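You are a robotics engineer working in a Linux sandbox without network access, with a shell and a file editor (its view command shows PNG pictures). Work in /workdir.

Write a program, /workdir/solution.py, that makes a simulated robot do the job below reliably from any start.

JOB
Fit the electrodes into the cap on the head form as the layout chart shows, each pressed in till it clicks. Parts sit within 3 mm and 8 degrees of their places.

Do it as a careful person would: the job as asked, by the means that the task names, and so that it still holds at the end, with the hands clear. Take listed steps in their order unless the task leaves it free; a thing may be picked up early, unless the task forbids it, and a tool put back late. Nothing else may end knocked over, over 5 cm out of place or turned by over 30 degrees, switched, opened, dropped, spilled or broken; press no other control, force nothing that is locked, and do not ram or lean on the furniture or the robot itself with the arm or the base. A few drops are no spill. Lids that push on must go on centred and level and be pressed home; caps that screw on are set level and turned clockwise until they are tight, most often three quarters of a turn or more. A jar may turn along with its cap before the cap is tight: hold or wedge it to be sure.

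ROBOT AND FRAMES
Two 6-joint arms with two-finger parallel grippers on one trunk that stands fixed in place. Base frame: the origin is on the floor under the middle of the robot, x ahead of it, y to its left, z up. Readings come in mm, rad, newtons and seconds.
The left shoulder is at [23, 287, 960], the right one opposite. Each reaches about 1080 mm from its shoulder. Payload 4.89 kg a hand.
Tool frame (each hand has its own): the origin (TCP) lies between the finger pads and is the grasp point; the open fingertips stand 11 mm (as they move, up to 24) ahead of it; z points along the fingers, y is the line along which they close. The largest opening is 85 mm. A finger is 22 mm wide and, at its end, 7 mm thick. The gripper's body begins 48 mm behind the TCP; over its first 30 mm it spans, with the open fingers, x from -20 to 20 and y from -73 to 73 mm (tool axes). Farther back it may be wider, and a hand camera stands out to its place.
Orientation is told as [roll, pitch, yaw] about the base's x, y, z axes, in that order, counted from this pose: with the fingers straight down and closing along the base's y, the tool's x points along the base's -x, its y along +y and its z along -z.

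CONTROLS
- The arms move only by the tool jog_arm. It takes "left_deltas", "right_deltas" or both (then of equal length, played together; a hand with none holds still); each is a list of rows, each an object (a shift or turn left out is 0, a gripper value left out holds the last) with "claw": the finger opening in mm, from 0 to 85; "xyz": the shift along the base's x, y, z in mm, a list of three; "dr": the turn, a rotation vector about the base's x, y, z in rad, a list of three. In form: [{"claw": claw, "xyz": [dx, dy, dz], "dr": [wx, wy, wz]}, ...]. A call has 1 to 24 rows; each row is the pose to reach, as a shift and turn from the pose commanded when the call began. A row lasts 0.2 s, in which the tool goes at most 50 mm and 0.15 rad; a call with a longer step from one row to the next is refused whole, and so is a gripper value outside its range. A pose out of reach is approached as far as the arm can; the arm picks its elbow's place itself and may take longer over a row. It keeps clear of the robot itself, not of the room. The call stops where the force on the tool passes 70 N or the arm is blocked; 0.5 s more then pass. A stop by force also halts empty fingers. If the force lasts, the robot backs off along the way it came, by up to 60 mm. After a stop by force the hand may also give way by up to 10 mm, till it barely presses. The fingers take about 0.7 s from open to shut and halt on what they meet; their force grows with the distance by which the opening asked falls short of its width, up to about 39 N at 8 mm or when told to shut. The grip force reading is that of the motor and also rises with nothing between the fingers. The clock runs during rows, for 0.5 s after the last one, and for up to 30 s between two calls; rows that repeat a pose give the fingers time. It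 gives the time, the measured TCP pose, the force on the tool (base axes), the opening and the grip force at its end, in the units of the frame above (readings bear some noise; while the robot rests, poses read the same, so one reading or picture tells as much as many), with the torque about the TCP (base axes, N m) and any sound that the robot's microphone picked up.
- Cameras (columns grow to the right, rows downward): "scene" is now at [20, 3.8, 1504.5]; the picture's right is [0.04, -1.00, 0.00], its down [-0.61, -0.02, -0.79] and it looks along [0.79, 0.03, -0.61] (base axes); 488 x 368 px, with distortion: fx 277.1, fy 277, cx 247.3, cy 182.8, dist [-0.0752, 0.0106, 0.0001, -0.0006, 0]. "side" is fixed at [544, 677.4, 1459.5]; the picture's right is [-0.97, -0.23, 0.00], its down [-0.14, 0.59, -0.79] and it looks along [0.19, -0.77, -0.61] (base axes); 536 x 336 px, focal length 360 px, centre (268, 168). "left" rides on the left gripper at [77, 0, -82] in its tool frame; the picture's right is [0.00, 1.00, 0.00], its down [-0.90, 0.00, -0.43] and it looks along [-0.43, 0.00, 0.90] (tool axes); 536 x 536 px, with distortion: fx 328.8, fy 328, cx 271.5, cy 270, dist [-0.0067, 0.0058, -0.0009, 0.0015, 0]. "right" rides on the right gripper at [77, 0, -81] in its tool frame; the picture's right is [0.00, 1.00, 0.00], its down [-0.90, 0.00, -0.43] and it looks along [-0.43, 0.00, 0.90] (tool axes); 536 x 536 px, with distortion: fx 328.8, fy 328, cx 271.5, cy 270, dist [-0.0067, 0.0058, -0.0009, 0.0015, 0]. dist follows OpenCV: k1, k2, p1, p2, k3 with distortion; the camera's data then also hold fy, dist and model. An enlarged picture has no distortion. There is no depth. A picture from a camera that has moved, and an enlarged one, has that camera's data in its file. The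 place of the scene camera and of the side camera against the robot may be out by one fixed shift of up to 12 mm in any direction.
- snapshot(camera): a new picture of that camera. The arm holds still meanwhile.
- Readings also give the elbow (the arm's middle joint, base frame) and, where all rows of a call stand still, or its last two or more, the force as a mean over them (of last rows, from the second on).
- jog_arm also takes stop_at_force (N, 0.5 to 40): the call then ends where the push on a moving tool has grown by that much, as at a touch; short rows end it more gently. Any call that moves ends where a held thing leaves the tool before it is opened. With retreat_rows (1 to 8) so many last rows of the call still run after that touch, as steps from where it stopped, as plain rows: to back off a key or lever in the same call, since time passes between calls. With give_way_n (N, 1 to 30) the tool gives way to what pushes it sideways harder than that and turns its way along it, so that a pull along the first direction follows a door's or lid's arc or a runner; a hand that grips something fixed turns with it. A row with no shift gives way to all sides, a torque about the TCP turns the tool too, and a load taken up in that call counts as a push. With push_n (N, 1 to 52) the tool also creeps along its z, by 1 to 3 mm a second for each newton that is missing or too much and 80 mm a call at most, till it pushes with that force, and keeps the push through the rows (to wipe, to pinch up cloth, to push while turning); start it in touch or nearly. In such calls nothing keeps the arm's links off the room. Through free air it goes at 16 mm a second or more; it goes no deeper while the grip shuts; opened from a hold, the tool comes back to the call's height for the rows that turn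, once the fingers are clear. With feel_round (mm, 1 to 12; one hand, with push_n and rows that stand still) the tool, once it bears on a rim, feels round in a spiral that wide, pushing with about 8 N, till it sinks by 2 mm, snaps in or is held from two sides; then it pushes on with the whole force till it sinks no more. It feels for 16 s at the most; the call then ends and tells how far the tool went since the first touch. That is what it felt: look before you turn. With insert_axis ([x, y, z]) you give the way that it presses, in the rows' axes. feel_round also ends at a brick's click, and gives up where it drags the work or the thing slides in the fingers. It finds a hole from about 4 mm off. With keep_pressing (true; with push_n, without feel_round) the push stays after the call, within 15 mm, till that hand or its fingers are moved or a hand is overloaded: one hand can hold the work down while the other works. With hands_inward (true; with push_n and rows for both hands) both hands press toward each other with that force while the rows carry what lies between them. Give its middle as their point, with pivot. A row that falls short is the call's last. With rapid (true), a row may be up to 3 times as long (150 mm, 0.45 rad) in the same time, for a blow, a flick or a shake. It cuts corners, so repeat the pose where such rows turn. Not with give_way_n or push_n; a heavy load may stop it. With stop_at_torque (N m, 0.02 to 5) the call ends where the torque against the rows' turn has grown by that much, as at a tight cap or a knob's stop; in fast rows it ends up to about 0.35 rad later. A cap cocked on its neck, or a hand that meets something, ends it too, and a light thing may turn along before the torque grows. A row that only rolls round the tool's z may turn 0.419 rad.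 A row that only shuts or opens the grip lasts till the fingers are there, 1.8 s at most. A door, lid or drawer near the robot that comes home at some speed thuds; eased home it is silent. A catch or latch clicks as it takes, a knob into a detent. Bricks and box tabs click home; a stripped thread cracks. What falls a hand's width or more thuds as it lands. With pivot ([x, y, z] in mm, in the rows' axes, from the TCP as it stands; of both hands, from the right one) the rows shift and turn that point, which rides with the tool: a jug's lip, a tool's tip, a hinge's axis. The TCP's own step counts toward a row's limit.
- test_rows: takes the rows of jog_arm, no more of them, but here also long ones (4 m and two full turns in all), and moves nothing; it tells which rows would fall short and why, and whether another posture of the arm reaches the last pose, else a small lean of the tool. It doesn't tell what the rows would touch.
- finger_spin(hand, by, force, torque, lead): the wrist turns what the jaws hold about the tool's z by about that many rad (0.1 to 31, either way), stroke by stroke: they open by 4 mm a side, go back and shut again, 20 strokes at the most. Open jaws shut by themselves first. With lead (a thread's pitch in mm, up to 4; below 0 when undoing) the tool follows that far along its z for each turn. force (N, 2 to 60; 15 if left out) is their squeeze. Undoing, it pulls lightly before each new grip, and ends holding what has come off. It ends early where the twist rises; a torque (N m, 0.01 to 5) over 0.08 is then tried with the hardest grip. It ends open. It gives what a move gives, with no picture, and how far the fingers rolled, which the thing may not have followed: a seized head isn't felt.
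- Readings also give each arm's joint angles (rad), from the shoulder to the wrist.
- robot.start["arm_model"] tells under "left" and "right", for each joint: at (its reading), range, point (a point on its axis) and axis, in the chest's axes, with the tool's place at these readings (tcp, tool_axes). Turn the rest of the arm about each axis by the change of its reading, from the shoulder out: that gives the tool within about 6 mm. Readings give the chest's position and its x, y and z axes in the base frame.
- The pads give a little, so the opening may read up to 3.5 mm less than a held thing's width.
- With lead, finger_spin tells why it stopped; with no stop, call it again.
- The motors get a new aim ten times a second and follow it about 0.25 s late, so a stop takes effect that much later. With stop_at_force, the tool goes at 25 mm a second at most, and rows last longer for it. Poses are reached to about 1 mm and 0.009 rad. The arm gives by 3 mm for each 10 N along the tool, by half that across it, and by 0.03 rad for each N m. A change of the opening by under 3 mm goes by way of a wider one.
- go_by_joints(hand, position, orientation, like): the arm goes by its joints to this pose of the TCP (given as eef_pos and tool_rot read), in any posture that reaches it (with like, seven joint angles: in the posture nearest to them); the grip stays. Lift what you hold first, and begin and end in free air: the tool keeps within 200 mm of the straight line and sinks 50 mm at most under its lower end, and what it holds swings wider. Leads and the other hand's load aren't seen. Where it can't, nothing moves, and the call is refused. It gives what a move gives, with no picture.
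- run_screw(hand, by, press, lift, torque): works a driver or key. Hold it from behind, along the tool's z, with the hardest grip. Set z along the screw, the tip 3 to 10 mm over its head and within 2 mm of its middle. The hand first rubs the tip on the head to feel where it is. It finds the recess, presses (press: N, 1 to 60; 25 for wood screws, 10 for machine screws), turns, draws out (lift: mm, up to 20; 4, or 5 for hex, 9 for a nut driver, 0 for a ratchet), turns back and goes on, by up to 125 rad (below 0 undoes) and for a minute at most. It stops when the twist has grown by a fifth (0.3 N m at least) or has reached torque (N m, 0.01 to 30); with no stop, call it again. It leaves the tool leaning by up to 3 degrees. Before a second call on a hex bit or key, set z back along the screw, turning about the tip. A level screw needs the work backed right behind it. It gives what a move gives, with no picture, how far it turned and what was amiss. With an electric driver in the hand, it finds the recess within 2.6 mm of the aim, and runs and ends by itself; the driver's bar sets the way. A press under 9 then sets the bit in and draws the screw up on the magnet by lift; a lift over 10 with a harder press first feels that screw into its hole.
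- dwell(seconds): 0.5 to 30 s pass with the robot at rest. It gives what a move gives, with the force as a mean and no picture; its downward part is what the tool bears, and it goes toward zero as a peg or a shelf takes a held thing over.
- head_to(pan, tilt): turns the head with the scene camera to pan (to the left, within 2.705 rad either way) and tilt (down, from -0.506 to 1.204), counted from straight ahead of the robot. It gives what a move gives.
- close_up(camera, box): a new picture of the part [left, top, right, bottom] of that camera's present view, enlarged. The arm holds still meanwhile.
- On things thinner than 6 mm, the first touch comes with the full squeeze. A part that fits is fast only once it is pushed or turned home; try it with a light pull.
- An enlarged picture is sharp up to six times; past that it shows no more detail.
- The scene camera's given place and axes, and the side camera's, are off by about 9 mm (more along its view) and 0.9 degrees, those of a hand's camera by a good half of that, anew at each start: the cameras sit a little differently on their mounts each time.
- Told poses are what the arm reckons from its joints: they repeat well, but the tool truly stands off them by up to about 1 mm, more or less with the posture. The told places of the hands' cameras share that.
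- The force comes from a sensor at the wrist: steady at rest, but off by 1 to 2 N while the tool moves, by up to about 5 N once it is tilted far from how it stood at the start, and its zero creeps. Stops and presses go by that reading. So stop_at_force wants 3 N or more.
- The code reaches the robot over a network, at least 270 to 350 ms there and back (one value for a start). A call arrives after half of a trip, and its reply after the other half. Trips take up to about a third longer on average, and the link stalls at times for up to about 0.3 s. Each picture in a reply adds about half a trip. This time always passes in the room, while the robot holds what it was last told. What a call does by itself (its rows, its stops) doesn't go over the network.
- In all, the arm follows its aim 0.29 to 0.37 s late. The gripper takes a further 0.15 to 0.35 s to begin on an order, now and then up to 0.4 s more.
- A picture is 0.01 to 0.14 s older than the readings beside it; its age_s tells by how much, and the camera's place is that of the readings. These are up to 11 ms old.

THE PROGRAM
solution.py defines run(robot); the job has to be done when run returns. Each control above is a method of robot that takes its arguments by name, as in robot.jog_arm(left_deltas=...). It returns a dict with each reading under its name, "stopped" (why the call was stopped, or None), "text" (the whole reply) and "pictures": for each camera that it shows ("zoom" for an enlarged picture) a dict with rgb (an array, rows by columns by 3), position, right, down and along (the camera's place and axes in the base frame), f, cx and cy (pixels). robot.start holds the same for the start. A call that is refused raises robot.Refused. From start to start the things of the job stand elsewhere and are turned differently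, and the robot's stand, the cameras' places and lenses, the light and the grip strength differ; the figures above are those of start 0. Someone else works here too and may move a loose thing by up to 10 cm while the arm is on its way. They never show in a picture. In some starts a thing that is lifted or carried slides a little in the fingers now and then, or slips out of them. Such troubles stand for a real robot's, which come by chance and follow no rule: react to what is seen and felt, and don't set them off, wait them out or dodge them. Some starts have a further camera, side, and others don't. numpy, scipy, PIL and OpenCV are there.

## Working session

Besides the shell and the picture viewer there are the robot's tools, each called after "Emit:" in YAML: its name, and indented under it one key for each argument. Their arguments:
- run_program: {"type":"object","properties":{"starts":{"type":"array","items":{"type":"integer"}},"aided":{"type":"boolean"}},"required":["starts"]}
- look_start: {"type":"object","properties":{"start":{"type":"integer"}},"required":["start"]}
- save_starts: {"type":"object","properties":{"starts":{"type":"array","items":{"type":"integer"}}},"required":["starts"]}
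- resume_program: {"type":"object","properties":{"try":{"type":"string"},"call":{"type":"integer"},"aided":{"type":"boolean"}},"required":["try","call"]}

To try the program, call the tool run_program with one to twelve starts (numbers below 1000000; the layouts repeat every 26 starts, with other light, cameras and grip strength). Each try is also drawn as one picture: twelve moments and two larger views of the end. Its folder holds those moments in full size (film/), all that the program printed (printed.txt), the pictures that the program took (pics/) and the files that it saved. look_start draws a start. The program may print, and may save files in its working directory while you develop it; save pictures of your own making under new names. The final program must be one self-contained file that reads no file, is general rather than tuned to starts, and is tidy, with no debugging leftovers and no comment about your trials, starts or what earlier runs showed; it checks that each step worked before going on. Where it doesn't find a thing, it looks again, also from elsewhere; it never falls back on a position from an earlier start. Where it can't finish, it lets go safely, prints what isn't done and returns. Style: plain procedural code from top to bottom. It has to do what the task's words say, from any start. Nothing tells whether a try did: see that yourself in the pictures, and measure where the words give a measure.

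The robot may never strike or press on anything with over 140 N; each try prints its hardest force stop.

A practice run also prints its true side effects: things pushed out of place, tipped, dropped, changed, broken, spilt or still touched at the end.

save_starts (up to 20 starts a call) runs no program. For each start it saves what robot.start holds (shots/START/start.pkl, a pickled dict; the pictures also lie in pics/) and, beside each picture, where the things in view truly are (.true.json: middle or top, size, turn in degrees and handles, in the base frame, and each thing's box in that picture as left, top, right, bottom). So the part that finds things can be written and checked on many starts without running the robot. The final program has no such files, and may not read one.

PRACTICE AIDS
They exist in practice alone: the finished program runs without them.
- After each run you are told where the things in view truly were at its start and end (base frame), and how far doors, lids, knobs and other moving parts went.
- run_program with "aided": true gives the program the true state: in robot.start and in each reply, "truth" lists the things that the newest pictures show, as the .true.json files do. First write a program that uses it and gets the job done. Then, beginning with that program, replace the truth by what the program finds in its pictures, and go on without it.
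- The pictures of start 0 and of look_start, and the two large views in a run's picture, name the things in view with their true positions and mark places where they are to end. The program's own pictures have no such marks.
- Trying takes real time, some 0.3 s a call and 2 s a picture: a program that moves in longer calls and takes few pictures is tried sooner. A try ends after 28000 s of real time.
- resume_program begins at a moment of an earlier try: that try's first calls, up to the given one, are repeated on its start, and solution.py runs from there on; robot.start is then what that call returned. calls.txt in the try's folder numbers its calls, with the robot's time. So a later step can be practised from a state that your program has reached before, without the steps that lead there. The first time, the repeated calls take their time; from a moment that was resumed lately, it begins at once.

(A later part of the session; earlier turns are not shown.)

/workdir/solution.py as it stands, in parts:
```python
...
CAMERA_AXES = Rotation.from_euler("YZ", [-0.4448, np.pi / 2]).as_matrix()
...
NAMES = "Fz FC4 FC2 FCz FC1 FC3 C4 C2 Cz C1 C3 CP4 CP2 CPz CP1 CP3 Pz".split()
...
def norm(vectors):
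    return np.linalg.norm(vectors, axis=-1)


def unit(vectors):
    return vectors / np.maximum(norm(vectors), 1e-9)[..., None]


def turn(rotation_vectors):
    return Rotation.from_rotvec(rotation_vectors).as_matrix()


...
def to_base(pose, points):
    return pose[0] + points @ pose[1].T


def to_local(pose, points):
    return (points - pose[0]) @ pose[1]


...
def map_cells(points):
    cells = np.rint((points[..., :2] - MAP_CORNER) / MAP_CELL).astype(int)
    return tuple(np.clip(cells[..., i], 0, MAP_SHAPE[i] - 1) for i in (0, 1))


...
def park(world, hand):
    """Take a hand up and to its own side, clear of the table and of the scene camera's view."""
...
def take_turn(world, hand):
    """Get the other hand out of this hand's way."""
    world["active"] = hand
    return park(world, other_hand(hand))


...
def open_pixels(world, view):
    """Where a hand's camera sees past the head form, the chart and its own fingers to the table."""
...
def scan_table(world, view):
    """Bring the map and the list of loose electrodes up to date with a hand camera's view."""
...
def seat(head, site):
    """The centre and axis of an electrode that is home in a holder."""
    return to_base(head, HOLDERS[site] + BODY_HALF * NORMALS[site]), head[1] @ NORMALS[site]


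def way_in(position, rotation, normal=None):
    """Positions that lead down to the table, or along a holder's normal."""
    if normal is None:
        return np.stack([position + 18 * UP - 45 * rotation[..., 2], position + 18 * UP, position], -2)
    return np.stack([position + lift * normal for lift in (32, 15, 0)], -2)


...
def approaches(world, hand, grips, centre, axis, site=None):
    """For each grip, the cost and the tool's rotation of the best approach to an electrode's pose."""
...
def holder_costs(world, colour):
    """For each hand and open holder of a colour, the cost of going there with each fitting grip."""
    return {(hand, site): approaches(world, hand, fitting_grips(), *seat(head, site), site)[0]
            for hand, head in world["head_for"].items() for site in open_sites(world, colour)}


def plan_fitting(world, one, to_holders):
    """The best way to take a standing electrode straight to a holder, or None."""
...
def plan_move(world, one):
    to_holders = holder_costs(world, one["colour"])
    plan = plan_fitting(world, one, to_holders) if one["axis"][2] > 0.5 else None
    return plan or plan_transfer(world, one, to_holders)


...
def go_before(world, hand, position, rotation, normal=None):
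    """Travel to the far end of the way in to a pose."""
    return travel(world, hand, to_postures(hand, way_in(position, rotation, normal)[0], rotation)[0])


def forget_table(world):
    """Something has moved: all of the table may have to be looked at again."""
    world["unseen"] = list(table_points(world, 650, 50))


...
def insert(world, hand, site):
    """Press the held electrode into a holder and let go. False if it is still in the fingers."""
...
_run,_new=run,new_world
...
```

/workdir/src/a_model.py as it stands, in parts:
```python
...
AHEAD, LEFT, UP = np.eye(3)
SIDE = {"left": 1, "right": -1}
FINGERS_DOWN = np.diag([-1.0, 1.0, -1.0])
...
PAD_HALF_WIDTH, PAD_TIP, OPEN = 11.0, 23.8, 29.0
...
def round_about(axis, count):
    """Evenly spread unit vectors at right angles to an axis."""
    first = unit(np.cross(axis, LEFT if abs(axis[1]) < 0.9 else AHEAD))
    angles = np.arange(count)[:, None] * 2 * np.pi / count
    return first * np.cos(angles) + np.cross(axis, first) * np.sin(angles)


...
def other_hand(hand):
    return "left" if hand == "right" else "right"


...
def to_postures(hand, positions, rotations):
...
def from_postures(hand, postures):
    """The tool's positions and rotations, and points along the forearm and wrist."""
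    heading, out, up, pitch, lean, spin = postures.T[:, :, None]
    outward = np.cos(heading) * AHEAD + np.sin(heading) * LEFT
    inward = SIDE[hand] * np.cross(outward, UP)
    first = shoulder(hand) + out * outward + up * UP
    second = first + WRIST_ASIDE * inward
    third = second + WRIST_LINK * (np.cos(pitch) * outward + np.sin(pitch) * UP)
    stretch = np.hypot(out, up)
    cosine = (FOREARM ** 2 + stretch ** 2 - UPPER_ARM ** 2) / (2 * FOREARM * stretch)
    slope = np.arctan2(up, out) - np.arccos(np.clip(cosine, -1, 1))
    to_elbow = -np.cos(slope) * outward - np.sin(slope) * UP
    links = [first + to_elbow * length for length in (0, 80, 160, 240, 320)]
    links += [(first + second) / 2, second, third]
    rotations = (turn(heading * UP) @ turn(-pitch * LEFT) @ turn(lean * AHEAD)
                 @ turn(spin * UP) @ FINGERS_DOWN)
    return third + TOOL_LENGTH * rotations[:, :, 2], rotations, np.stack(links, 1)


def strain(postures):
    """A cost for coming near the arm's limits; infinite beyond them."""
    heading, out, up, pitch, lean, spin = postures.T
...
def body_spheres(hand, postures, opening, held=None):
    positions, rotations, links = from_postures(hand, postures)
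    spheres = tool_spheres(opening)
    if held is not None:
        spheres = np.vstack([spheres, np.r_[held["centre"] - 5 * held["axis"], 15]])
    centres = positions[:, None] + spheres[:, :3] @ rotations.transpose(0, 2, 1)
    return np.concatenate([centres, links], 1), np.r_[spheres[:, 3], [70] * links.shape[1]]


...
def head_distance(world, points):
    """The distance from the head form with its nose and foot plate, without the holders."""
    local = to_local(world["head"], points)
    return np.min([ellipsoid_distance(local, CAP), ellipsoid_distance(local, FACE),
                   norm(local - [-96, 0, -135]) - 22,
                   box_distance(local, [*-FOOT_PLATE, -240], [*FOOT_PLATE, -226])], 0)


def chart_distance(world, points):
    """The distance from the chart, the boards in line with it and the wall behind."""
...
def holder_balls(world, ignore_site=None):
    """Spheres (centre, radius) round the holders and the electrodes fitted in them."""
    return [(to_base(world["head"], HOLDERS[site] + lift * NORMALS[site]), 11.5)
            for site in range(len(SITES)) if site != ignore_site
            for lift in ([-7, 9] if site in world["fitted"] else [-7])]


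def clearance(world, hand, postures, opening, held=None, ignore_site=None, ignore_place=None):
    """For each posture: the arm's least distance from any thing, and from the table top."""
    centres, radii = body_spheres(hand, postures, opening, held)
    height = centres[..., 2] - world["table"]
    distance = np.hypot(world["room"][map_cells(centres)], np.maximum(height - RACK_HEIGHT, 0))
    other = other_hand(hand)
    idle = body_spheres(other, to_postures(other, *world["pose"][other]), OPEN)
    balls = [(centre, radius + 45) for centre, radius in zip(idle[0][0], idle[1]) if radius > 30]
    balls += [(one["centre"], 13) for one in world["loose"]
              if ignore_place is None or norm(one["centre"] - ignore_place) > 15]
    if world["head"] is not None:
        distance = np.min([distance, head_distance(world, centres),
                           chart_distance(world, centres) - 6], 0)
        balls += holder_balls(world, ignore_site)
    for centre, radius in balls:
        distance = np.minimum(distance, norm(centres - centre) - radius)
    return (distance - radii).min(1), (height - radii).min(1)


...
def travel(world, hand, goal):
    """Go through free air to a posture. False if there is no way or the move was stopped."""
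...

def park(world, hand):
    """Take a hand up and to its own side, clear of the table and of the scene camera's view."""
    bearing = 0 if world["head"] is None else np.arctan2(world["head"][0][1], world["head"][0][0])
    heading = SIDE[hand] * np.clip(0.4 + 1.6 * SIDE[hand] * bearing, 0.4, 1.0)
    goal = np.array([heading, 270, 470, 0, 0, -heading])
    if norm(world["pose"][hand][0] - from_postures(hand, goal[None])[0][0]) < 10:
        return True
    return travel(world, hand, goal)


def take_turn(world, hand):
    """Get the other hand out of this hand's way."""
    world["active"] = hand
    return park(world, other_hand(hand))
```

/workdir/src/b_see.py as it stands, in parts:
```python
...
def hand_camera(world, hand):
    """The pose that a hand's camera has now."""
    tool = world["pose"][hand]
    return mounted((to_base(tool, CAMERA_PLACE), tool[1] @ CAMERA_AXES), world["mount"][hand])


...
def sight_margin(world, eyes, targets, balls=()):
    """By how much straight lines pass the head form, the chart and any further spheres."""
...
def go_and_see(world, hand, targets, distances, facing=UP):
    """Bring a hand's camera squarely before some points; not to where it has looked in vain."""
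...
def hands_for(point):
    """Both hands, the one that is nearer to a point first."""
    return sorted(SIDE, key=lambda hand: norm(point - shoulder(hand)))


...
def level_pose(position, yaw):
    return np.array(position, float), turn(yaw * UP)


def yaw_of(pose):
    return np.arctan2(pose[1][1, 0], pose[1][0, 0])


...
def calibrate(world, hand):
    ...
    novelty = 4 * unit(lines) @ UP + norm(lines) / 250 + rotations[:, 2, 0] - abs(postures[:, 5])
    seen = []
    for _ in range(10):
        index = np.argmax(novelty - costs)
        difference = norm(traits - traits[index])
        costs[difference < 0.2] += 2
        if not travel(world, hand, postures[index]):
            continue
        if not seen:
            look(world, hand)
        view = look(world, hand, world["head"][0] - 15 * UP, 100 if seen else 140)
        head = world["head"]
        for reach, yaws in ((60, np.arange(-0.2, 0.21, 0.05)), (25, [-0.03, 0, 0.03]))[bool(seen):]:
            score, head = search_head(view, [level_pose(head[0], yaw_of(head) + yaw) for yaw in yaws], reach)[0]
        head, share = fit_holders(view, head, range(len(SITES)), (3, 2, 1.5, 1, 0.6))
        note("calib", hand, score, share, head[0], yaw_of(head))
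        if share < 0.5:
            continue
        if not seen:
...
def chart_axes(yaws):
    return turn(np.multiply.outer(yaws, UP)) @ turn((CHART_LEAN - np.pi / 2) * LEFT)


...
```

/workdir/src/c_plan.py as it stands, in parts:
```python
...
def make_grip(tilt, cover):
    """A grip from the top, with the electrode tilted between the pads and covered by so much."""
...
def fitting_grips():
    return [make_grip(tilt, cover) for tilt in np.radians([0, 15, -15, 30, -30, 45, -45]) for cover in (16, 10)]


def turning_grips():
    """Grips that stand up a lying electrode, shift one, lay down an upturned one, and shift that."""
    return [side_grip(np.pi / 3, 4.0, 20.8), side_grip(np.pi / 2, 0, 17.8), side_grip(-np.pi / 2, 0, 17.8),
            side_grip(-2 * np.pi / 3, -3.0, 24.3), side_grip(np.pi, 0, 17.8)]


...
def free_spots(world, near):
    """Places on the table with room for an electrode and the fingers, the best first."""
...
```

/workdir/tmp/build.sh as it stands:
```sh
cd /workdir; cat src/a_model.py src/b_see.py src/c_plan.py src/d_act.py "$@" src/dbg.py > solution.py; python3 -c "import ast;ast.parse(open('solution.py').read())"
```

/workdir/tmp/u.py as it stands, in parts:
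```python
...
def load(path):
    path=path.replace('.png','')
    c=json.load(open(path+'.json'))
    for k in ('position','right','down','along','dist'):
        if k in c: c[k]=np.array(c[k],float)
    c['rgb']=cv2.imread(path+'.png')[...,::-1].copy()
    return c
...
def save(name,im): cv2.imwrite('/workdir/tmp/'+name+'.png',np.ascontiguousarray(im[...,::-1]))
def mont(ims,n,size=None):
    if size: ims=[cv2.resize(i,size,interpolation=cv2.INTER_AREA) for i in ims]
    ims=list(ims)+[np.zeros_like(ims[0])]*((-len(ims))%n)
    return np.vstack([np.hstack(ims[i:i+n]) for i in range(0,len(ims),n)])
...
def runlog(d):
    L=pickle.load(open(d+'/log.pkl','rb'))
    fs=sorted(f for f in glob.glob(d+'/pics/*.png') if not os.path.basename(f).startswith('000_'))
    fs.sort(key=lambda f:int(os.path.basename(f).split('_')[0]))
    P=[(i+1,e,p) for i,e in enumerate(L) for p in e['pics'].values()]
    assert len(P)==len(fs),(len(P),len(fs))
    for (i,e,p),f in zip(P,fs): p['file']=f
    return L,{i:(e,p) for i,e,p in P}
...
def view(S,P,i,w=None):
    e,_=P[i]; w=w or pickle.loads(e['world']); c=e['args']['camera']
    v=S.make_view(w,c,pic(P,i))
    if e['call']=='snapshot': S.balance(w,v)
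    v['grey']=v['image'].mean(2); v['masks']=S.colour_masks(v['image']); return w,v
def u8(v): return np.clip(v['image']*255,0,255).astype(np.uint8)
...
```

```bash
    """Carry the held electrode before a place and look at it there. The view, or None."""
    held = world["held"][hand]
    costs, rotations = approaches(world, hand, [held], centre, axis, site)
    position = centre - rotations[0] @ held["centre"]
    if not np.isfinite(costs[0]) or not go_before(world, hand, position, rotations[0], None if site is None else axis):
        return None
    tool = world["pose"][hand]
    view = look(world, hand, to_base(tool, held["centre"] - 10 * held["axis"]), 45)
    measure_held(world, hand, view)
    return view


def aligned(world, hand, centre, axis):
    """The tool's pose, turned as little as may be, that has the held electrode at a pose."""
    held, rotation = world["held"][hand], world["pose"][hand][1]
    rotation = turn_between(rotation @ held["axis"], axis) @ rotation
    return centre - rotation @ held["centre"], rotation


def set_down(world, hand, rest):
    """Lower the held electrode till it touches the table, and let go. True if it is down."""
    if bring(world, hand, rest["centre"], rest["axis"]) is None:
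        return False
    position, rotation = aligned(world, hand, rest["centre"], rest["axis"])
    if not (move_straight(world, hand, position + 18 * UP, rotation, step=12)
            and move_straight(world, hand, position + 3 * UP, rotation, step=3, rest=2, stop_at_force=5)):
        back_out(world, hand)
        return False
    zero = force_on(world, hand)
    press(world, hand, -UP, 6, 1.5, zero)
    ease_off(world, hand, zero)
    let_go(world, hand)
    world["loose"].append(rest)
    return True


def insert(world, hand, site):
    """Press the held electrode into a holder and let go. False if it is still in the fingers."""
    head = world["head_for"][hand]
    view = bring(world, hand, *seat(head, site), site)
    if view is None:
        return False
    empty = [other for other in range(len(SITES)) if other not in world["fitted"]]
    seen, share = fit_holders(view, head, empty, (2, 1, 0.6), False)
    note("holder", share, (seen[0] - head[0]) @ world["pose"][hand][1])
    centre, normal = seat(head, site)
    position, rotation = aligned(world, hand, centre, normal)
    zero = force_on(world, hand)
    world["sounds"] = []
    if move_straight(world, hand, position + 8 * normal, rotation, step=3, stop_at_force=6):
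        press(world, hand, -normal, 17, 16, zero)
    short = (read_pose(world["reading"], hand)[0] - position) @ normal
    note("short", short, world["sounds"])
    ease_off(world, hand, zero)
    if not clicked(world) and short > 4.5:
        back_out(world, hand, normal)
        return False
    let_go(world, hand, normal)
    world["fitted"].add(site)
    if not clicked(world):
        world["doubtful"].add(site)
    return True


def press_home(world, site):
    """Press on a fitted electrode's top with shut fingers. True if it clicked."""
    pusher = {"centre": (PAD_TIP + BODY_HALF) * UP, "axis": -UP}
    ways = [(*approaches(world, hand, [pusher], *seat(head, site), site), hand)
            for hand, head in world["head_for"].items()]
    costs, rotations, hand = min(ways, key=lambda way: way[0][0])
    centre, normal = seat(world["head_for"][hand], site)
    position = centre - rotations[0] @ pusher["centre"]
    if not (np.isfinite(costs[0]) and take_turn(world, hand)
            and go_before(world, hand, position, rotations[0], normal)):
        return False
    set_fingers(world, hand, 0)
    look(world, hand, centre, 45)
    zero = force_on(world, hand)
    world["sounds"] = []
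    move_straight(world, hand, position + 6 * normal, rotations[0], step=3, stop_at_force=5)
    press(world, hand, -normal, 14, 16, zero)
    back_out(world, hand, normal)
    set_fingers(world, hand, OPEN)
    return clicked(world)


def deliver(world, one, plan):
    """Take the held electrode where the plan says; failing that, back to the table."""
    hand = plan["hand"]
    for attempt in range(6):
        if not holds(world, hand):
            note("LOST")
            world["held"][hand] = None
            set_fingers(world, hand, OPEN)
            forget_table(world)
            return False
        if "site" in plan and attempt < 3:
            if insert(world, hand, plan["site"]):
                return True
        elif set_down(world, hand, plan["rest"] if "rest" in plan and attempt < 3 else one):
            return attempt < 3
    return False


def handle(world, one):
    """Take one loose electrode a step further: into its holder, or to a better place."""
    guess = plan_fitting(world, one, holder_costs(world, one["colour"]))
    hands = [hand for hand in hands_for(one["centre"]) if hand in world["head_for"]]
    one = inspect(world, guess["hand"] if guess else hands[0], one)
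    if one is None or not open_sites(world, one["colour"]):
        return False
    plan = plan_move(world, one)
    if plan: note("PLAN", plan["hand"], one["colour"], np.degrees(np.arctan2(plan["grip"]["axis"][0], -plan["grip"]["axis"][2])), plan["grip"]["cost"], plan["cost"], NAMES[plan["site"]] if "site" in plan else plan["rest"])
    else: note("NO PLAN")
    return plan is not None and pick(world, one, plan) and deliver(world, one, plan)


def check_cap(world):
    """Look at the cap, and strike off any holder that doesn't show its electrode."""
    hand = world["active"]
    if not world["fitted"] or not go_and_see(world, hand, world["head"][0] + 45 * UP, (250, 320)):
        return
    look(world, hand)
    view = look(world, hand, world["head"][0], 120)
    for site in sorted(world["fitted"]):
        centre, normal = seat(world["head_for"][hand], site)
        spots = project(view, centre + 4 * normal + 5 * round_about(normal, 12))
        share = sample(view["masks"][world["layout"][site]], spots).mean()
        note("check", NAMES[site], share)
        if share < 0.4:
            world["fitted"].discard(site)
            world["doubtful"].discard(site)
            forget_table(world)


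# ---------------------------------------------------------------- the job

def new_world(robot):
    cameras = ("scene", *SIDE)
    return {"robot": robot, "reading": robot.start, "sounds": [], "active": "left",
            "pose": {hand: read_pose(robot.start, hand) for hand in SIDE},
            "opening": dict.fromkeys(SIDE, 85.0), "held": dict.fromkeys(SIDE),
            "mount": {camera: np.zeros(6) for camera in cameras},
            "gain": {camera: np.ones(3, np.float32) for camera in cameras}, "wide": {},
            "table": NOMINAL_TABLE, "head": None, "head_for": {}, "chart": None,
            "free": np.zeros(MAP_SHAPE, bool), "room": np.zeros(MAP_SHAPE), "unseen": [], "vain": [],
            "layout": {}, "fitted": set(), "doubtful": set(), "loose": []}


def get_ready(world):
    """Find the head form, calibrate the hands and read the chart. Tells what is amiss, if anything."""
    for hand in SIDE:
        park(world, hand)
        set_fingers(world, hand, OPEN)
    if not find_head(world):
        return "the head form was not found"
    if not place_chart(world):
        return "the layout chart was not found"
    for hand in ("right", "left") * 2:
        if hand not in world["head_for"]:
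            calibrate(world, hand)
    if not world["head_for"]:
        return "no hand could measure the cap's holders"
    forget_table(world)
    if not read_chart(world, world["head_for"]):
        return "the layout chart could not be read"
    return None


def fit_all(world):
    failures, rounds = [], 0
    for _ in range(120):
        wanted = [one for one in world["loose"] if open_sites(world, one["colour"])]
        tries = [sum(norm(one["centre"] - place) < 20 for place in failures) for one in wanted]
        if not open_sites(world):
            for site in sorted(world["doubtful"]):
                if press_home(world, site):
                    world["doubtful"].discard(site)
            check_cap(world)
            if not open_sites(world):
                return
        elif wanted and (min(tries) < 2 or (min(tries) < 5 and not world["unseen"])):
            one = wanted[np.argmin([1000 * count - one["centre"][1] for count, one in zip(tries, wanted)])]
            if not handle(world, one):
                failures.append(one["centre"])
            if any(world["held"].values()):
                return
        elif world["unseen"]:
            search_table(world, world["head_for"])
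        elif rounds < 1:
            rounds += 1
            forget_table(world)
        else:
            return


def run(robot):
    world = new_world(robot)
    trouble = get_ready(world)
    if trouble is None:
        fit_all(world)
    for hand in SIDE:
        park(world, hand)
    if trouble:
        print(f"Not done: {trouble}; no electrode is fitted.")
    for site in open_sites(world):
        print(f"Not done: no {world['layout'][site]} electrode is in {NAMES[site]}.")
    for site in sorted(world["doubtful"]):
        print(f"Not sure: the electrode in {NAMES[site]} was not heard to click.")
    if not (trouble or open_sites(world) or world["doubtful"]):
        print(f"All {len(world['fitted'])} electrodes are fitted and have clicked.")
E
sed -i 's#src/b_see.py "$@"#src/b_see.py src/c_plan.py src/d_act.py "$@"#' tmp/build.sh && sh tmp/build.sh && wc solution.py
```

```text
 1433  8177 69579 solution.py
```

```bash
cd /workdir && wc -l src/*.py && grep -c "^def " solution.py && grep "^def " solution.py | sort | uniq -d; cat > tmp/t4.py <<'E'
import sys; sys.path.insert(0,'tmp'); sys.path.insert(0,'.')
from u import *
import solution as S, time
np.set_printoptions(precision=1,suppress=True,linewidth=200)
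D=pickle.load(open('tmp/layouts.pkl','rb'))
ims=[]
for s in (8,17):
    d=f'runs/007_start{s}'; L,P=runlog(d); W=pickle.load(open(d+'/world.pkl','rb')); W['vain']=[]; S.forget_table(W); n0=len(W['unseen'])
    for i,(e,p) in P.items():
        if e['call']=='snapshot' and e['args']['camera']!='scene':
            _,v=view(S,P,i,W); c=v['camera']
            rot=v['told'][1]@S.CAMERA_AXES.T; W['pose'][c]=v['told'][0]-rot@S.CAMERA_PLACE,rot
            t=time.time(); S.scan_table(W,v); print(i,len(W['loose']),len(W['unseen']),round(time.time()-t,2),end=' | ')
            cl=S.open_pixels(W,v); im=u8(v); im[~cl]//=2; im[v['masks']['wood']&cl]=(im[v['masks']['wood']&cl]*[1,1,0]).astype(np.uint8)
            if i>25: ims.append(cv2.resize(im,(400,400)))
    T=np.array([t['centre'] for t in D[s]['E']])
    print(); print([(o['colour'][0],(o['centre']-T[S.norm(T-o['centre']).argmin()])[:2].round(1).tolist()) for o in W['loose']])
    m=np.uint8(np.clip(W['room']*4,0,200)+55*W['free']); c=S.map_cells(W['head'][0]); m=np.pad(m,200)[c[0]:c[0]+400,c[1]:c[1]+400][::-1,::-1]
    ims.append(np.dstack([m]*3))
save('a',mont(ims,6)[:800])
E
python3 tmp/t4.py
```

```text
  350 src/a_model.py
  597 src/b_see.py
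  122 src/c_plan.py
   28 src/c_test1.py
  332 src/d_act.py
   32 src/dbg.py
 1461 total
111
def new_world(robot):
def run(robot):
7 3 326 0.15 | 11 6 304 0.14 | 27 10 215 0.12 | 29 11 176 0.12 | 34 11 174 0.12 | 53 11 132 0.12 | 55 11 102 0.11 | 
[('r', [1.2, 2.8]), ('r', [-0.6, 2.7]), ('r', [-1.5, -0.1]), ('o', [2.2, -2.4]), ('r', [1.1, 0.9]), ('y', [1.1, 2.0]), ('b', [1.3, 3.2]), ('b', [-0.8, 2.1]), ('g', [1.6, -0.8]), ('b', [1.0, -1.9]), ('b', [-0.7, 3.4])]
7 4 339 0.13 | 11 7 298 0.13 | 28 10 266 0.11 | 30 11 232 0.11 | 33 11 232 0.11 | 53 11 187 0.11 | 55 11 184 0.11 | 
[('r', [2.0, 4.1]), ('r', [2.1, 2.7]), ('r', [-0.7, 2.4]), ('y', [2.5, 2.3]), ('r', [0.1, 0.0]), ('o', [-0.4, 2.0]), ('g', [0.5, 2.9]), ('b', [-0.3, 2.2]), ('b', [0.7, 2.5]), ('b', [3.6, -0.5]), ('b', [-1.8, 0.8])]
```

View /workdir/tmp/a.png

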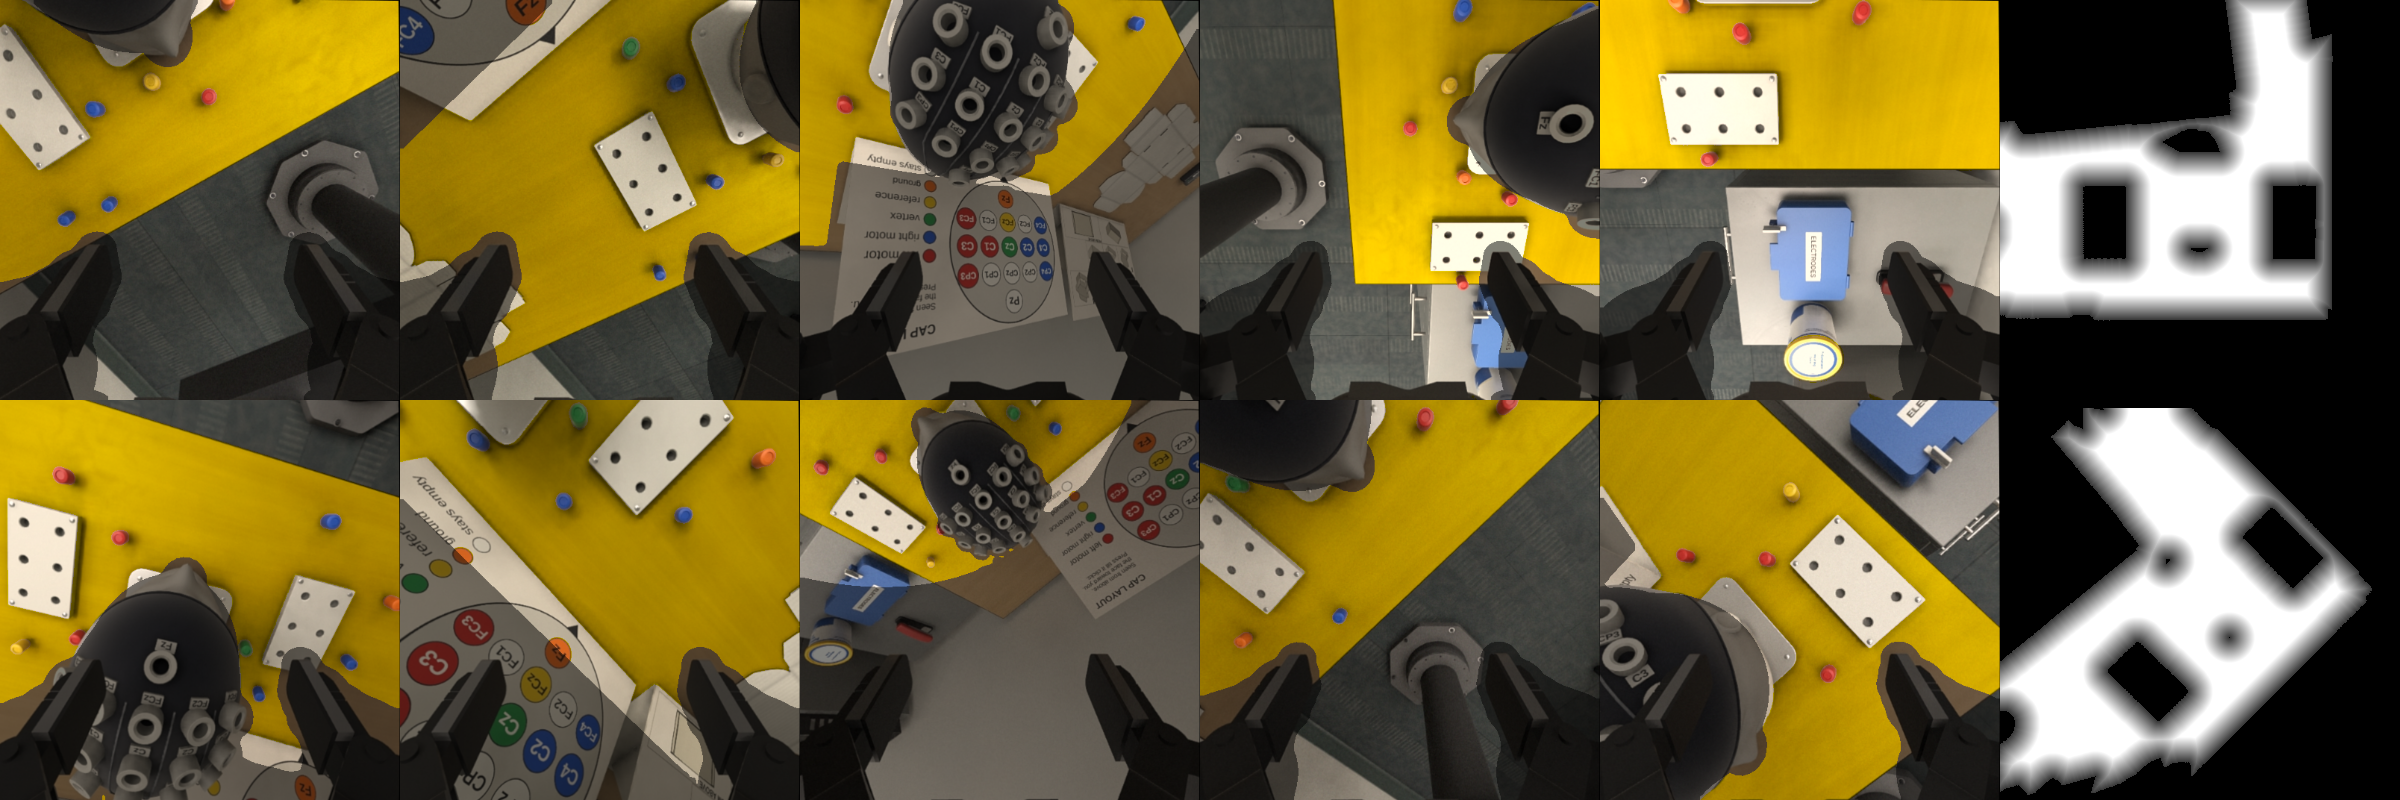

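```bash
cd /workdir && python3 - <<'E'
s=open('src/b_see.py').read()
a='''        if not seen:
            world["head"] = level_pose(head[0], yaw_of(head))
'''
b='''        if not seen and not world["head_for"]:
            world["chart"] = world["chart"][0] + (head[0] - world["head"][0]) * [1, 1, 0], world["chart"][1]
            world["head"] = level_pose(head[0], yaw_of(head))
'''
assert a in s
open('src/b_see.py','w').write(s.replace(a,b))
E
sh tmp/build.sh; cat > tmp/t5.py <<'E'
import sys; sys.path.insert(0,'tmp'); sys.path.insert(0,'.')
from u import *
import solution as S, time
np.set_printoptions(precision=1,suppress=True,linewidth=200)
D=pickle.load(open('tmp/layouts.pkl','rb'))
LAY={'Fz':'orange','FC4':'blue','FCz':'yellow','FC3':'red','C4':'blue','C2':'blue','Cz':'green','C1':'red','C3':'red','CP4':'blue','CP3':'red'}
def setup(s,seed=0):
    d=D[s]; st=pickle.load(open(f'shots/{s}/start.pkl','rb'))
    class R:
        start=st; rows=0
        def jog_arm(s,**k):
            s.rows+=len(k.get('left_deltas',k.get('right_deltas')))+4
            return {'stopped':None,'text':'','left_grip_width':29,'right_grip_width':29}
    w=S._new(R()); w['opening']={'left':29,'right':29}
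    for h in S.SIDE: S.park(w,h)
    w['head']=h=d['head']; w['head_for']={'left':h,'right':h}
    w['chart']=d['chart'] if s not in(5,10) else (S.to_base(h,np.array([250,230,-93.])),S.chart_axes(S.yaw_of(h)))
    w['layout']={i:LAY.get(n) for i,n in enumerate(S.NAMES)}
    cells=np.moveaxis(np.indices(S.MAP_SHAPE),0,-1)*2.+S.MAP_CORNER; cells=np.dstack([cells,np.full(S.MAP_SHAPE,735.)]); q=S.to_local(h,cells)
    free=(q[...,0]>-250)&(q[...,0]<450)&(q[...,1]>-277)&(q[...,1]<420)&~((abs(q[...,0])<72)&(abs(abs(q[...,1])-182)<43))
    cols=list(LAY.values()); np.random.default_rng(seed+s).shuffle(cols)
    for t,c in zip(d['E'],cols):
        p=np.array(t['centre']); l=S.to_local(h,p)
        if abs(l[0])<88 and abs(l[1])<84 and abs(l[0])/88+abs(l[1])/84<1.9:
            k=int(abs(l[1])-84>abs(l[0])-88); l[k]=np.sign(l[k])*(88,84)[k]; p=S.to_base(h,l)
        ax=S.UP if t['tilt']<45 else S.turn(np.random.default_rng(seed+s).uniform(0,7)*S.UP)@S.AHEAD
        p[2]=738 if t['tilt']<45 else 728.5
        w['loose'].append({'colour':c,'centre':p,'axis':ax}); free|=S.norm(cells[...,:2]-p[:2])<12
    w['free']=free; w['room']=np.maximum(S.distance_transform_edt(free)-.5,0)*2
    return w
def dry(w):
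    out=[]
    while w['loose']:
        one=max(w['loose'],key=lambda o:o['centre'][1]); rest=[o for o in w['loose'] if o is not one]
        g=S.plan_fitting(w,{**one,'axis':S.UP},S.holder_costs(w,one['colour'])); hand=g['hand'] if g else S.hands_for(one['centre'])[0]
        ok=S.go_and_see(w,hand,one['centre'],(210,270,340,420)); eye=S.hand_camera(w,hand)[0]
        tag='' if ok else '!see'
        m=S.sight_margin(w,eye,one['centre'])[0]; sl=np.arccos(S.unit(eye-one['centre'])[2])
        if m<9 or sl>.5: tag+=f'(m{m:.0f} s{sl:.1f})'
        p=S.plan_move(w,one)
        if not p: out.append(f"NOPLAN{S.to_local(w['head'],one['centre'])[:2].round()}"+tag); w['loose']=rest; continue
        hand,grip,R=p['hand'],p['grip'],p['rotation']; pos=one['centre']-R@grip['centre']
        if not(S.take_turn(w,hand) and S.go_before(w,hand,pos,R)): tag+='!pick'
        w['pose'][hand]=(S.way_in(pos,R)[0],R); w['loose']=rest; w['held'][hand]=grip
        c,ax=S.seat(w['head'],p['site']) if 'site' in p else (p['rest']['centre'],p['rest']['axis']); n=ax if 'site' in p else None
        cs,Rs=S.approaches(w,hand,[grip],c,ax,p.get('site')); pos=c-Rs[0]@grip['centre']
        if not S.go_before(w,hand,pos,Rs[0],n): tag+='!bring'
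        w['pose'][hand]=(S.way_in(pos,Rs[0],n)[0],Rs[0]); w['held'][hand]=None
        if 'site' in p: w['fitted'].add(p['site'])
        else: w['loose'].append(p['rest'])
        out.append(f"{hand[0]}{np.degrees(np.arctan2(grip['axis'][0],-grip['axis'][2])):.0f}{'s' if .85<grip['cost']-1.5*abs(np.arctan2(grip['axis'][0],-grip['axis'][2]))<.95 else ''}>{S.NAMES[p['site']] if 'site' in p else 'T%d'%ax[2]}{tag}")
        if len(out)>20: break
    return out
if __name__=='__main__':
    for s in map(int,sys.argv[1:]):
        w=setup(s); t=time.time(); o=dry(w); print(s,' '.join(o),f'| {w["robot"].rows*.2:.0f}s cpu{time.time()-t:.0f}',flush=True)
E
(OMP_NUM_THREADS=1 python3 tmp/t5.py $(seq 0 12) > tmp/o1.txt 2>&1 &  OMP_NUM_THREADS=1 python3 tmp/t5.py $(seq 13 25) > tmp/o2.txt 2>&1; wait); cat tmp/o1.txt tmp/o2.txt
```

```text
0 l60>T1 l-30>C1 l-30>FC3 l-45>C3 l0>C2 l-15>FC4 r-15>CP3 l-30>CP4 l0>Fz l-30s>FCz r-15>Cz l0>C4 | 176s cpu8
1 l0>C2 l-30>C1 l-30s>FC3 l0>FC4 l15>Fz l-30>CP4 l-15>FCz l-45>C3 l-15>Cz l-30>C4 r-30>CP3 | 151s cpu7
2 l0>FCz l0>C2 l-15>CP4 l-30>C1 l0>Fz l-30>FC3 l-15>Cz l-15>FC4 r0>CP3 r0>C3 r-30>C4 | 131s cpu8
3 l-30>C1 l-30s>FC3 l0s>FCz r0>CP3 r-30>Cz r-15>C2 r-15>FC4 r-30>C4 r0>Fz r-45>CP4 r0>C3 | 154s cpu9
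4 l0>C2 l0>C1 l0>FC4 l0>FC3 l-30>CP3 l-15>C4 l0>Fz l-45>Cz l0>FCz l-30>CP4!bring r-15>C3 | 124s cpu9
5 l0>C2 l-30>C1 l-30>CP4 l-30>FC3 l0>Fz l-45>C3 l-30>FC4 l0>C4 r-30>FCz r-15>Cz r-15>CP3 | 149s cpu7
6 r0>C1 r-15>C2 r30s>Fz r0>FCz r0>FC4 r-15>CP3 r-30>CP4 r-15>FC3 r-15>Cz | 120s cpu7
7 l0>FCz l0>FC4 l0>FC3 l-30>C2 l-15>C1 l0>Fz l-30>C3 l-30>C4 l-45>CP4 l-30>Cz r0s>CP3 | 136s cpu8
8 l0>C1 l0>C2 l0>FC3 l0>FC4 l-15>FCz l-30>CP3 l-15>Fz l-30>C3 l15>CP4 r-30>Cz l0>C4 | 145s cpu9
9 l0>C2 l0>Fz l-30>C1 l0>FC4 l-15>Cz l-30>FC3 l45>C3 l-15>CP4 r-15>CP3 r0>FCz r-30>C4 | 143s cpu9
10 l-15>Cz l-15>FC4 l0>FC3 l-15>C1 l-30>C3 l-15>FCz l45>CP3 l-30>C2 NOPLAN[ -33. -103.] l-30>C4 l-45s>CP4 | 149s cpu8
11 l-30>C1 l0>FCz l-30>FC3 l0>Fz l-45>C3 l45>FC4 r0>CP3 r-15>C2 r-30>C4 r0>Cz r45>CP4 | 146s cpu9
12 l60>T1 l-15>FCz l0>Cz l0>C1 l0>FC3 l0>FC4 l-15>C3 l-15>C2 l-30>C4!bring r-15>CP3 r-45s>CP4 r-15s>Fz | 143s cpu10
13 l0>C2 l0>C1 l-90>T0 l0>FCz l0>FC3 l-30>CP4!bring l90>T0 l-15>CP3 l-15>Cz l60>T1 l0>C3 l-30>FC4 NOPLAN[  73. -144.] l15s>C4 | 155s cpu12
14 l0>C2 l0>CP4 l0>FC4 l-30>C1 l-30>FC3 l-15>FCz l-45>C3 l-15>Fz l0>C4 r0>CP3 r0>Cz | 130s cpu7
15 l-30>FC4 l-45>C2 l0>Fz l-30>Cz l-15>FC3 l-45>C4 NOPLAN[  4. 103.] r0>C1 r-30>FCz r-30>CP3 r-15>C3 | 144s cpu7
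16 l-30>C1 l-30>FC3 l-45>C3 l0>C2 l0>FC4 r-15>CP3 r0>Fz r-30>C4!pick!bring r-15>Cz r0>T1 r0>T1 r0>T1 l-15>CP4 | 159s cpu10
17 l-15>C1 l-30s>FC3 l0>C2 l-15>CP4 l-15>FC4 l15>Fz l0>FCz NOPLAN[  84. -122.] NOPLAN[ 132. -197.] l45>Cz l15>C4 | 123s cpu6
18 l0>FCz l-30>C2 l0>Fz l-30s>C1 l-15>Cz l-15>FC3 l-30>FC4 r-30>CP3 r-45>C4 r15s>C3 r0>T1 r0>T1 r0>T1 r0>T1 r0>T1 r0>T1 r0>T1 r0>T1 r0>T1 r0>T1 r0>T1 | 212s cpu16
19 l0>C2 l-15s>CP4 l0>FC4 l-30>C1 l-30>FC3 l-45>C3 r-15>CP3 r-30>C4 r-15>Fz r0>Cz r0>FCz | 136s cpu9
20 l0>C4 l0>FCz l-15>C2 l-45>C1 l-45>FC3 r-30>CP3 r-30>C3 r-15>FC4 r-30>CP4 r15s>Fz r0s>Cz | 145s cpu9
21 r0>Cz l-45>T1 l0>T1 r0>C1 l-30>C4 r60>T1 r0>FC3 l-30>C2 l-45>Fz l-30>FCz r0s>FC4 r-15>CP3 r15>C3 r45>CP4 | 220s cpu11
22 l0>C2 l0>FC4 l-30>C1 l-30>CP4 l-30>FC3 l-45>C3 l0>Fz l-15>FCz r-15>Cz r-30>C4 r0>CP3 | 142s cpu9
23 l0>C2 l-30s>C1 l-15>Fz l-30>FC3 l-45>C3 l0>FC4 l-30>CP4 l0>C4 r0>CP3 r0>Cz r0>FCz | 143s cpu9
24 l-30>C2 l-30>C1 l-30>CP4 l-15>FC4 l-15>Cz l-30>C4 l-30>FC3 l-45>C3 l0>Fz r-15>CP3 r-15>FCz | 144s cpu8
25 l0>C2 l-15s>CP4 l-15>FC4 l-15>C4 r0>C1 r-15>Cz r-30>CP3!pick!bring r0>FCz r0>FC3 r0>C3 r0>Fz | 124s cpu9
```

```bash
cd /workdir && python3 - <<'E'
s=open('src/a_model.py').read()
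def rep(a,b,n=1):
    global s
    assert s.count(a)==n,(a,s.count(a))
    s=s.replace(a,b)
rep('''    other = other_hand(hand)
    idle = body_spheres(other, to_postures(other, *world["pose"][other]), OPEN)
''','''    idle = body_spheres(other_hand(hand), parked(world, other_hand(hand))[None], OPEN)
''')
rep('''def clearance(''','''def parked(world, hand):
    """The posture in which an arm waits: up and to its own side, clear of the head form."""
    bearing = 0 if world["head"] is None else np.arctan2(world["head"][0][1], world["head"][0][0])
    heading = SIDE[hand] * np.clip(0.45 + 1.6 * SIDE[hand] * bearing, 0.45, 1.0)
    return np.array([heading, 250, 480, 0, 0, -heading])


def clearance(''')
a=s.index('def park(world'); b=s.index('def take_turn')
s=s[:a]+'''def park(world, hand):
    goal = parked(world, hand)
    if norm(world["pose"][hand][0] - from_postures(hand, goal[None])[0][0]) < 10:
        return True
    return travel(world, hand, goal)


'''+s[b:]
open('src/a_model.py','w').write(s)
E
sh tmp/build.sh; (OMP_NUM_THREADS=1 python3 tmp/t5.py 4 10 12 13 15 > tmp/o1.txt 2>&1 &  OMP_NUM_THREADS=1 python3 tmp/t5.py 16 17 18 21 25 > tmp/o2.txt 2>&1; wait); cat tmp/o1.txt tmp/o2.txt
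cat > tmp/t6.py <<'E'
import sys; sys.path.insert(0,'tmp'); sys.path.insert(0,'.')
from t5 import *
for s,l in ((10,(-33,-103)),(13,(73,-144)),(15,(4,103)),(17,(84,-122)),(17,(132,-197))):
    w=setup(s); one=min(w['loose'],key=lambda o:S.norm(S.to_local(w['head'],o['centre'])[:2]-l))
    G=S.fitting_grips()+S.turning_grips()
    print(s,one['centre'],one['axis'])
    for h in S.SIDE: print('  ',h,S.approaches(w,h,G,one['centre'],one['axis'])[0])
    print('  ',len(S.free_spots(w,one['centre'])))
E
python3 tmp/t6.py
```

```text
4 l0>C2 l0>C1 l0>FC4 l0>FC3 l-30>CP3 l-15>C4 l0>Fz l-45>Cz l0>FCz l-30>CP4!bring r-15>C3 | 124s cpu10
10 l-15>Cz l-15>FC4 l0>FC3 l-15>C1 l-30>C3 l-15>FCz l45>CP3 l-30>C2 NOPLAN[ -33. -103.] l-30>C4 l-45s>CP4 | 150s cpu8
12 l60>T1 l-15>FCz l0>Cz l0>C1 l0>FC3 l0>FC4 l-15>C3 l-15>C2 l-30>C4!bring r-15>CP3 l-30s>CP4!bring r-15s>Fz | 151s cpu10
13 l0>C2 l0>C1 l-90>T0 l0>FCz l0>FC3 l-30>CP4!bring r60>T1 r-15>CP3 r15>Cz r15>C3 r-45>FC4 NOPLAN[  73. -144.] l15s>C4 | 158s cpu12
15 l-30>FC4 l-45>C2 l0>Fz l-30>Cz r0>C1 l-45>C4 NOPLAN[  4. 103.] r0>CP3 r-30>FCz r-30>FC3 r-15>C3 | 164s cpu8
16 l-30>C1 l-30>FC3 r-15>CP3 l0>C2 l0>FC4 r-15>C3 r0>Fz r-30>C4!pick!bring r-15>Cz r0>T1 l-15>CP4 | 155s cpu9
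17 l-15>C1 l-30s>FC3 l0>C2 l-15>CP4 l-15>FC4 l15>Fz l0>FCz NOPLAN[  84. -122.] NOPLAN[ 132. -197.] l45>Cz l15>C4 | 123s cpu7
18 l0>FCz l-30>C2 l0>Fz l-30s>C1 r0>Cz r-15>CP3 l-30>FC4 r-30>FC3 r-45>C4 r15s>C3 r0>T1 l-45>CP4 | 184s cpu9
21 r0>Cz l45>T1 r0>C1 l-30>C4 l-30>T1 r0>FC3 l-30>C2 l-45>Fz r-15>FCz r0s>FC4 r-15>CP3 r15>C3 r45>CP4 | 234s cpu10
25 l0>C2 l-15s>CP4 l-15>FC4 l-15>C4 r0>C1 r-15>Cz r-30>CP3!pick!bring r0>FCz r0>FC3 r0>C3 r0>Fz | 124s cpu8
10 [ 678.  -159.   728.5] [0.9 0.4 0. ]
   left [inf inf inf inf inf inf inf inf inf inf inf inf inf inf inf inf inf 0.6 inf]
   right [inf inf inf inf inf inf inf inf inf inf inf inf inf inf inf inf inf 0.6 inf]
   25
13 [ 505.  -123.   728.5] [ 1.  -0.2  0. ]
   left [inf inf inf inf inf inf inf inf inf inf inf inf inf inf inf inf inf inf inf]
   right [inf inf inf inf inf inf inf inf inf inf inf inf inf inf inf inf inf inf inf]
   25
15 [ 912. -104.  738.] [0. 0. 1.]
   left [inf inf inf inf inf inf inf inf inf inf 2.7 2.5 1.7 1.8 4.  inf inf inf inf]
   right [inf inf inf inf inf inf inf inf inf inf inf inf inf inf inf inf inf inf inf]
   25
17 [945. 223. 738.] [0. 0. 1.]
   left [inf inf inf inf inf inf inf inf inf inf inf inf inf inf inf inf inf inf inf]
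   right [inf inf inf inf inf inf inf inf inf inf inf inf inf inf inf inf inf inf inf]
   25
17 [1029.  192.  738.] [0. 0. 1.]
   left [inf inf inf inf inf inf inf inf inf inf inf inf inf inf inf inf inf inf inf]
   right [inf inf inf inf inf inf inf inf inf inf inf inf inf inf inf inf inf inf inf]
   25
```

```bash
cd /workdir && python3 - <<'E'
s=open('src/a_model.py').read()
def rep(a,b,n=1):
    global s
    assert s.count(a)==n,(a,s.count(a))
    s=s.replace(a,b)
rep('''    links = [first + to_elbow * length for length in (0, 80, 160, 240, 320)]
    links += [(first + second) / 2, second, third]
    rotations = (turn(heading * UP) @ turn(-pitch * LEFT) @ turn(lean * AHEAD)
                 @ turn(spin * UP) @ FINGERS_DOWN)
''','''    rotations = (turn(heading * UP) @ turn(-pitch * LEFT) @ turn(lean * AHEAD)
                 @ turn(spin * UP) @ FINGERS_DOWN)
    links = [first + to_elbow * length for length in range(45, 330, 55)]
    links += [first + inward * length for length in (-18, 30, 80)]
    links += [second + (third - second) * part for part in (-0.15, 0.25, 0.65)]
    links += [third + rotations[:, :, 2] * length for length in (-18, 15)]
''')
rep("[70] * links.shape[1]","[50] * links.shape[1]")
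rep("(centre, radius + 45) for","(centre, radius + 70) for")
open('src/a_model.py','w').write(s)
E
sh tmp/build.sh; cat > tmp/t6.py <<'E'
import sys; sys.path.insert(0,'tmp'); sys.path.insert(0,'.')
from t5 import *
W=pickle.load(open('runs/007_start17/world.pkl','rb')); print(W['head'][0],S.yaw_of(W['head']))
D[17]['head']=W['head']
np.set_printoptions(precision=2,suppress=True,linewidth=200)
w=setup(17)
for one in w['loose']:
  if one['centre'][0]>920:
    print(one['centre'],S.to_local(w['head'],one['centre']))
    res=[]
    for tilt in np.radians(np.arange(-45,76,5)):
      g=S.make_grip(tilt,10)
      for lean in np.radians([0,-10,10,-20,20]):
        side=S.round_about(S.UP,72); fr=np.stack([np.cross(side,S.UP),side,np.broadcast_to(S.UP,side.shape)],2)
        R=fr@S.turn(lean*S.AHEAD)@np.array([np.cross(S.LEFT,g['axis']),S.LEFT,g['axis']])
        P=S.to_postures('left',one['centre']-R@g['centre'],R)
        ok=np.hypot(P[:,1],P[:,2])<812
        if not ok.any(): continue
        c,r=S.body_spheres('left',P[ok],29)
        d=np.min([S.head_distance(w,c),S.chart_distance(w,c),np.where(r>20,c[...,2]-735,99)]+[S.norm(c-a)-b for a,b in S.holder_balls(w)],0)-r
        k=d.min(1).argmax(); res.append((d.min(1)[k],np.degrees(tilt),np.degrees(lean),P[ok][k],d[k].argmin()-len(r)))
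    for L in (0,10,20):
      for r in sorted([r for r in res if abs(round(r[2]))==L],key=lambda r:-r[0])[:3]: print('   ',round(r[0],1),round(r[1]),round(r[2]),r[3],r[4])
E
python3 tmp/t6.py
```

```text
[816.9 280.3 951.8] 0.7845052918420257
[1029.  192.  738.] [  87.67 -212.32 -213.84]
    -17.7 60 0 [   0.13  803.87 -102.2     0.22   -1.03    1.82] -5
    -20.8 65 0 [   0.14  775.5  -154.26    0.57   -1.05    2.2 ] -8
    -29.5 55 0 [  0.12 807.06 -81.36   0.2   -0.95   1.82] -5
    -17.4 60 -10 [   0.13  799.16 -106.7     0.24   -1.04    1.65] -5
    -19.0 65 10 [   0.13  765.78 -167.41    0.71   -0.99    2.56] -5
    -19.8 60 10 [   0.13  793.   -116.43    0.34   -1.02    2.17] -5
    -16.7 60 -20 [   0.14  794.9  -115.19    0.26   -1.06    1.47] -8
    -19.4 65 -20 [   0.13  763.42 -172.66    0.7    -1.02    1.97] -8
    -20.5 60 20 [   0.14  795.31 -122.72    0.34   -1.05    2.36] -8
[952. 346. 738.] [ 141.97  -48.93 -213.84]
    16.6 -5 0 [  0.06 806.47  50.76  -0.08   0.03   2.74] -5
    11.3 20 0 [  0.16 782.12  36.44  -0.06  -0.34   1.4 ] -23
    10.9 25 0 [  0.19 773.24  27.2   -0.05  -0.43   1.46] -23
    15.4 -10 10 [  0.13 797.25  46.5   -0.1   -0.23  -2.78] -25
    12.3 0 -10 [  0.11 806.31  49.15  -0.1   -0.14  -0.64] -23
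    12.3 0 10 [  0.11 806.31  49.15  -0.1   -0.14   2.5 ] -25
    6.6 0 20 [  0.17 750.82  20.33   0.07  -0.34  -2.95] -25
    6.3 5 20 [  0.17 737.79  14.2    0.13  -0.34  -3.01] -25
    5.6 10 20 [  0.17 724.77   6.22   0.19  -0.34  -3.07] -25
[945. 223. 738.] [  50.12 -131.04 -213.84]
    9.8 -5 0 [ -0.09 810.32  47.15  -0.04   0.08   2.1 ] -7
    4.9 0 0 [ -0.07 796.7   42.8   -0.    -0.     1.9 ] -6
    4.1 -10 0 [ -0.12 807.2   42.75  -0.02   0.17   1.69] -23
    9.8 5 10 [ -0.02 809.2   46.16  -0.07  -0.18   2.29] -5
    9.2 10 10 [ -0.01 809.1   44.95  -0.08  -0.23   2.02] -22
    7.4 -5 10 [ -0.02 809.72  47.25  -0.09  -0.18  -3.14] -17
    4.2 -20 20 [  0.06 810.93  33.35  -0.18  -0.46  -2.78] -5
    1.7 25 20 [  0.07 810.11  24.05  -0.16  -0.53   1.97] -22
    1.5 -10 20 [  0.04 808.62  38.28  -0.13  -0.37  -3.06] -5
```

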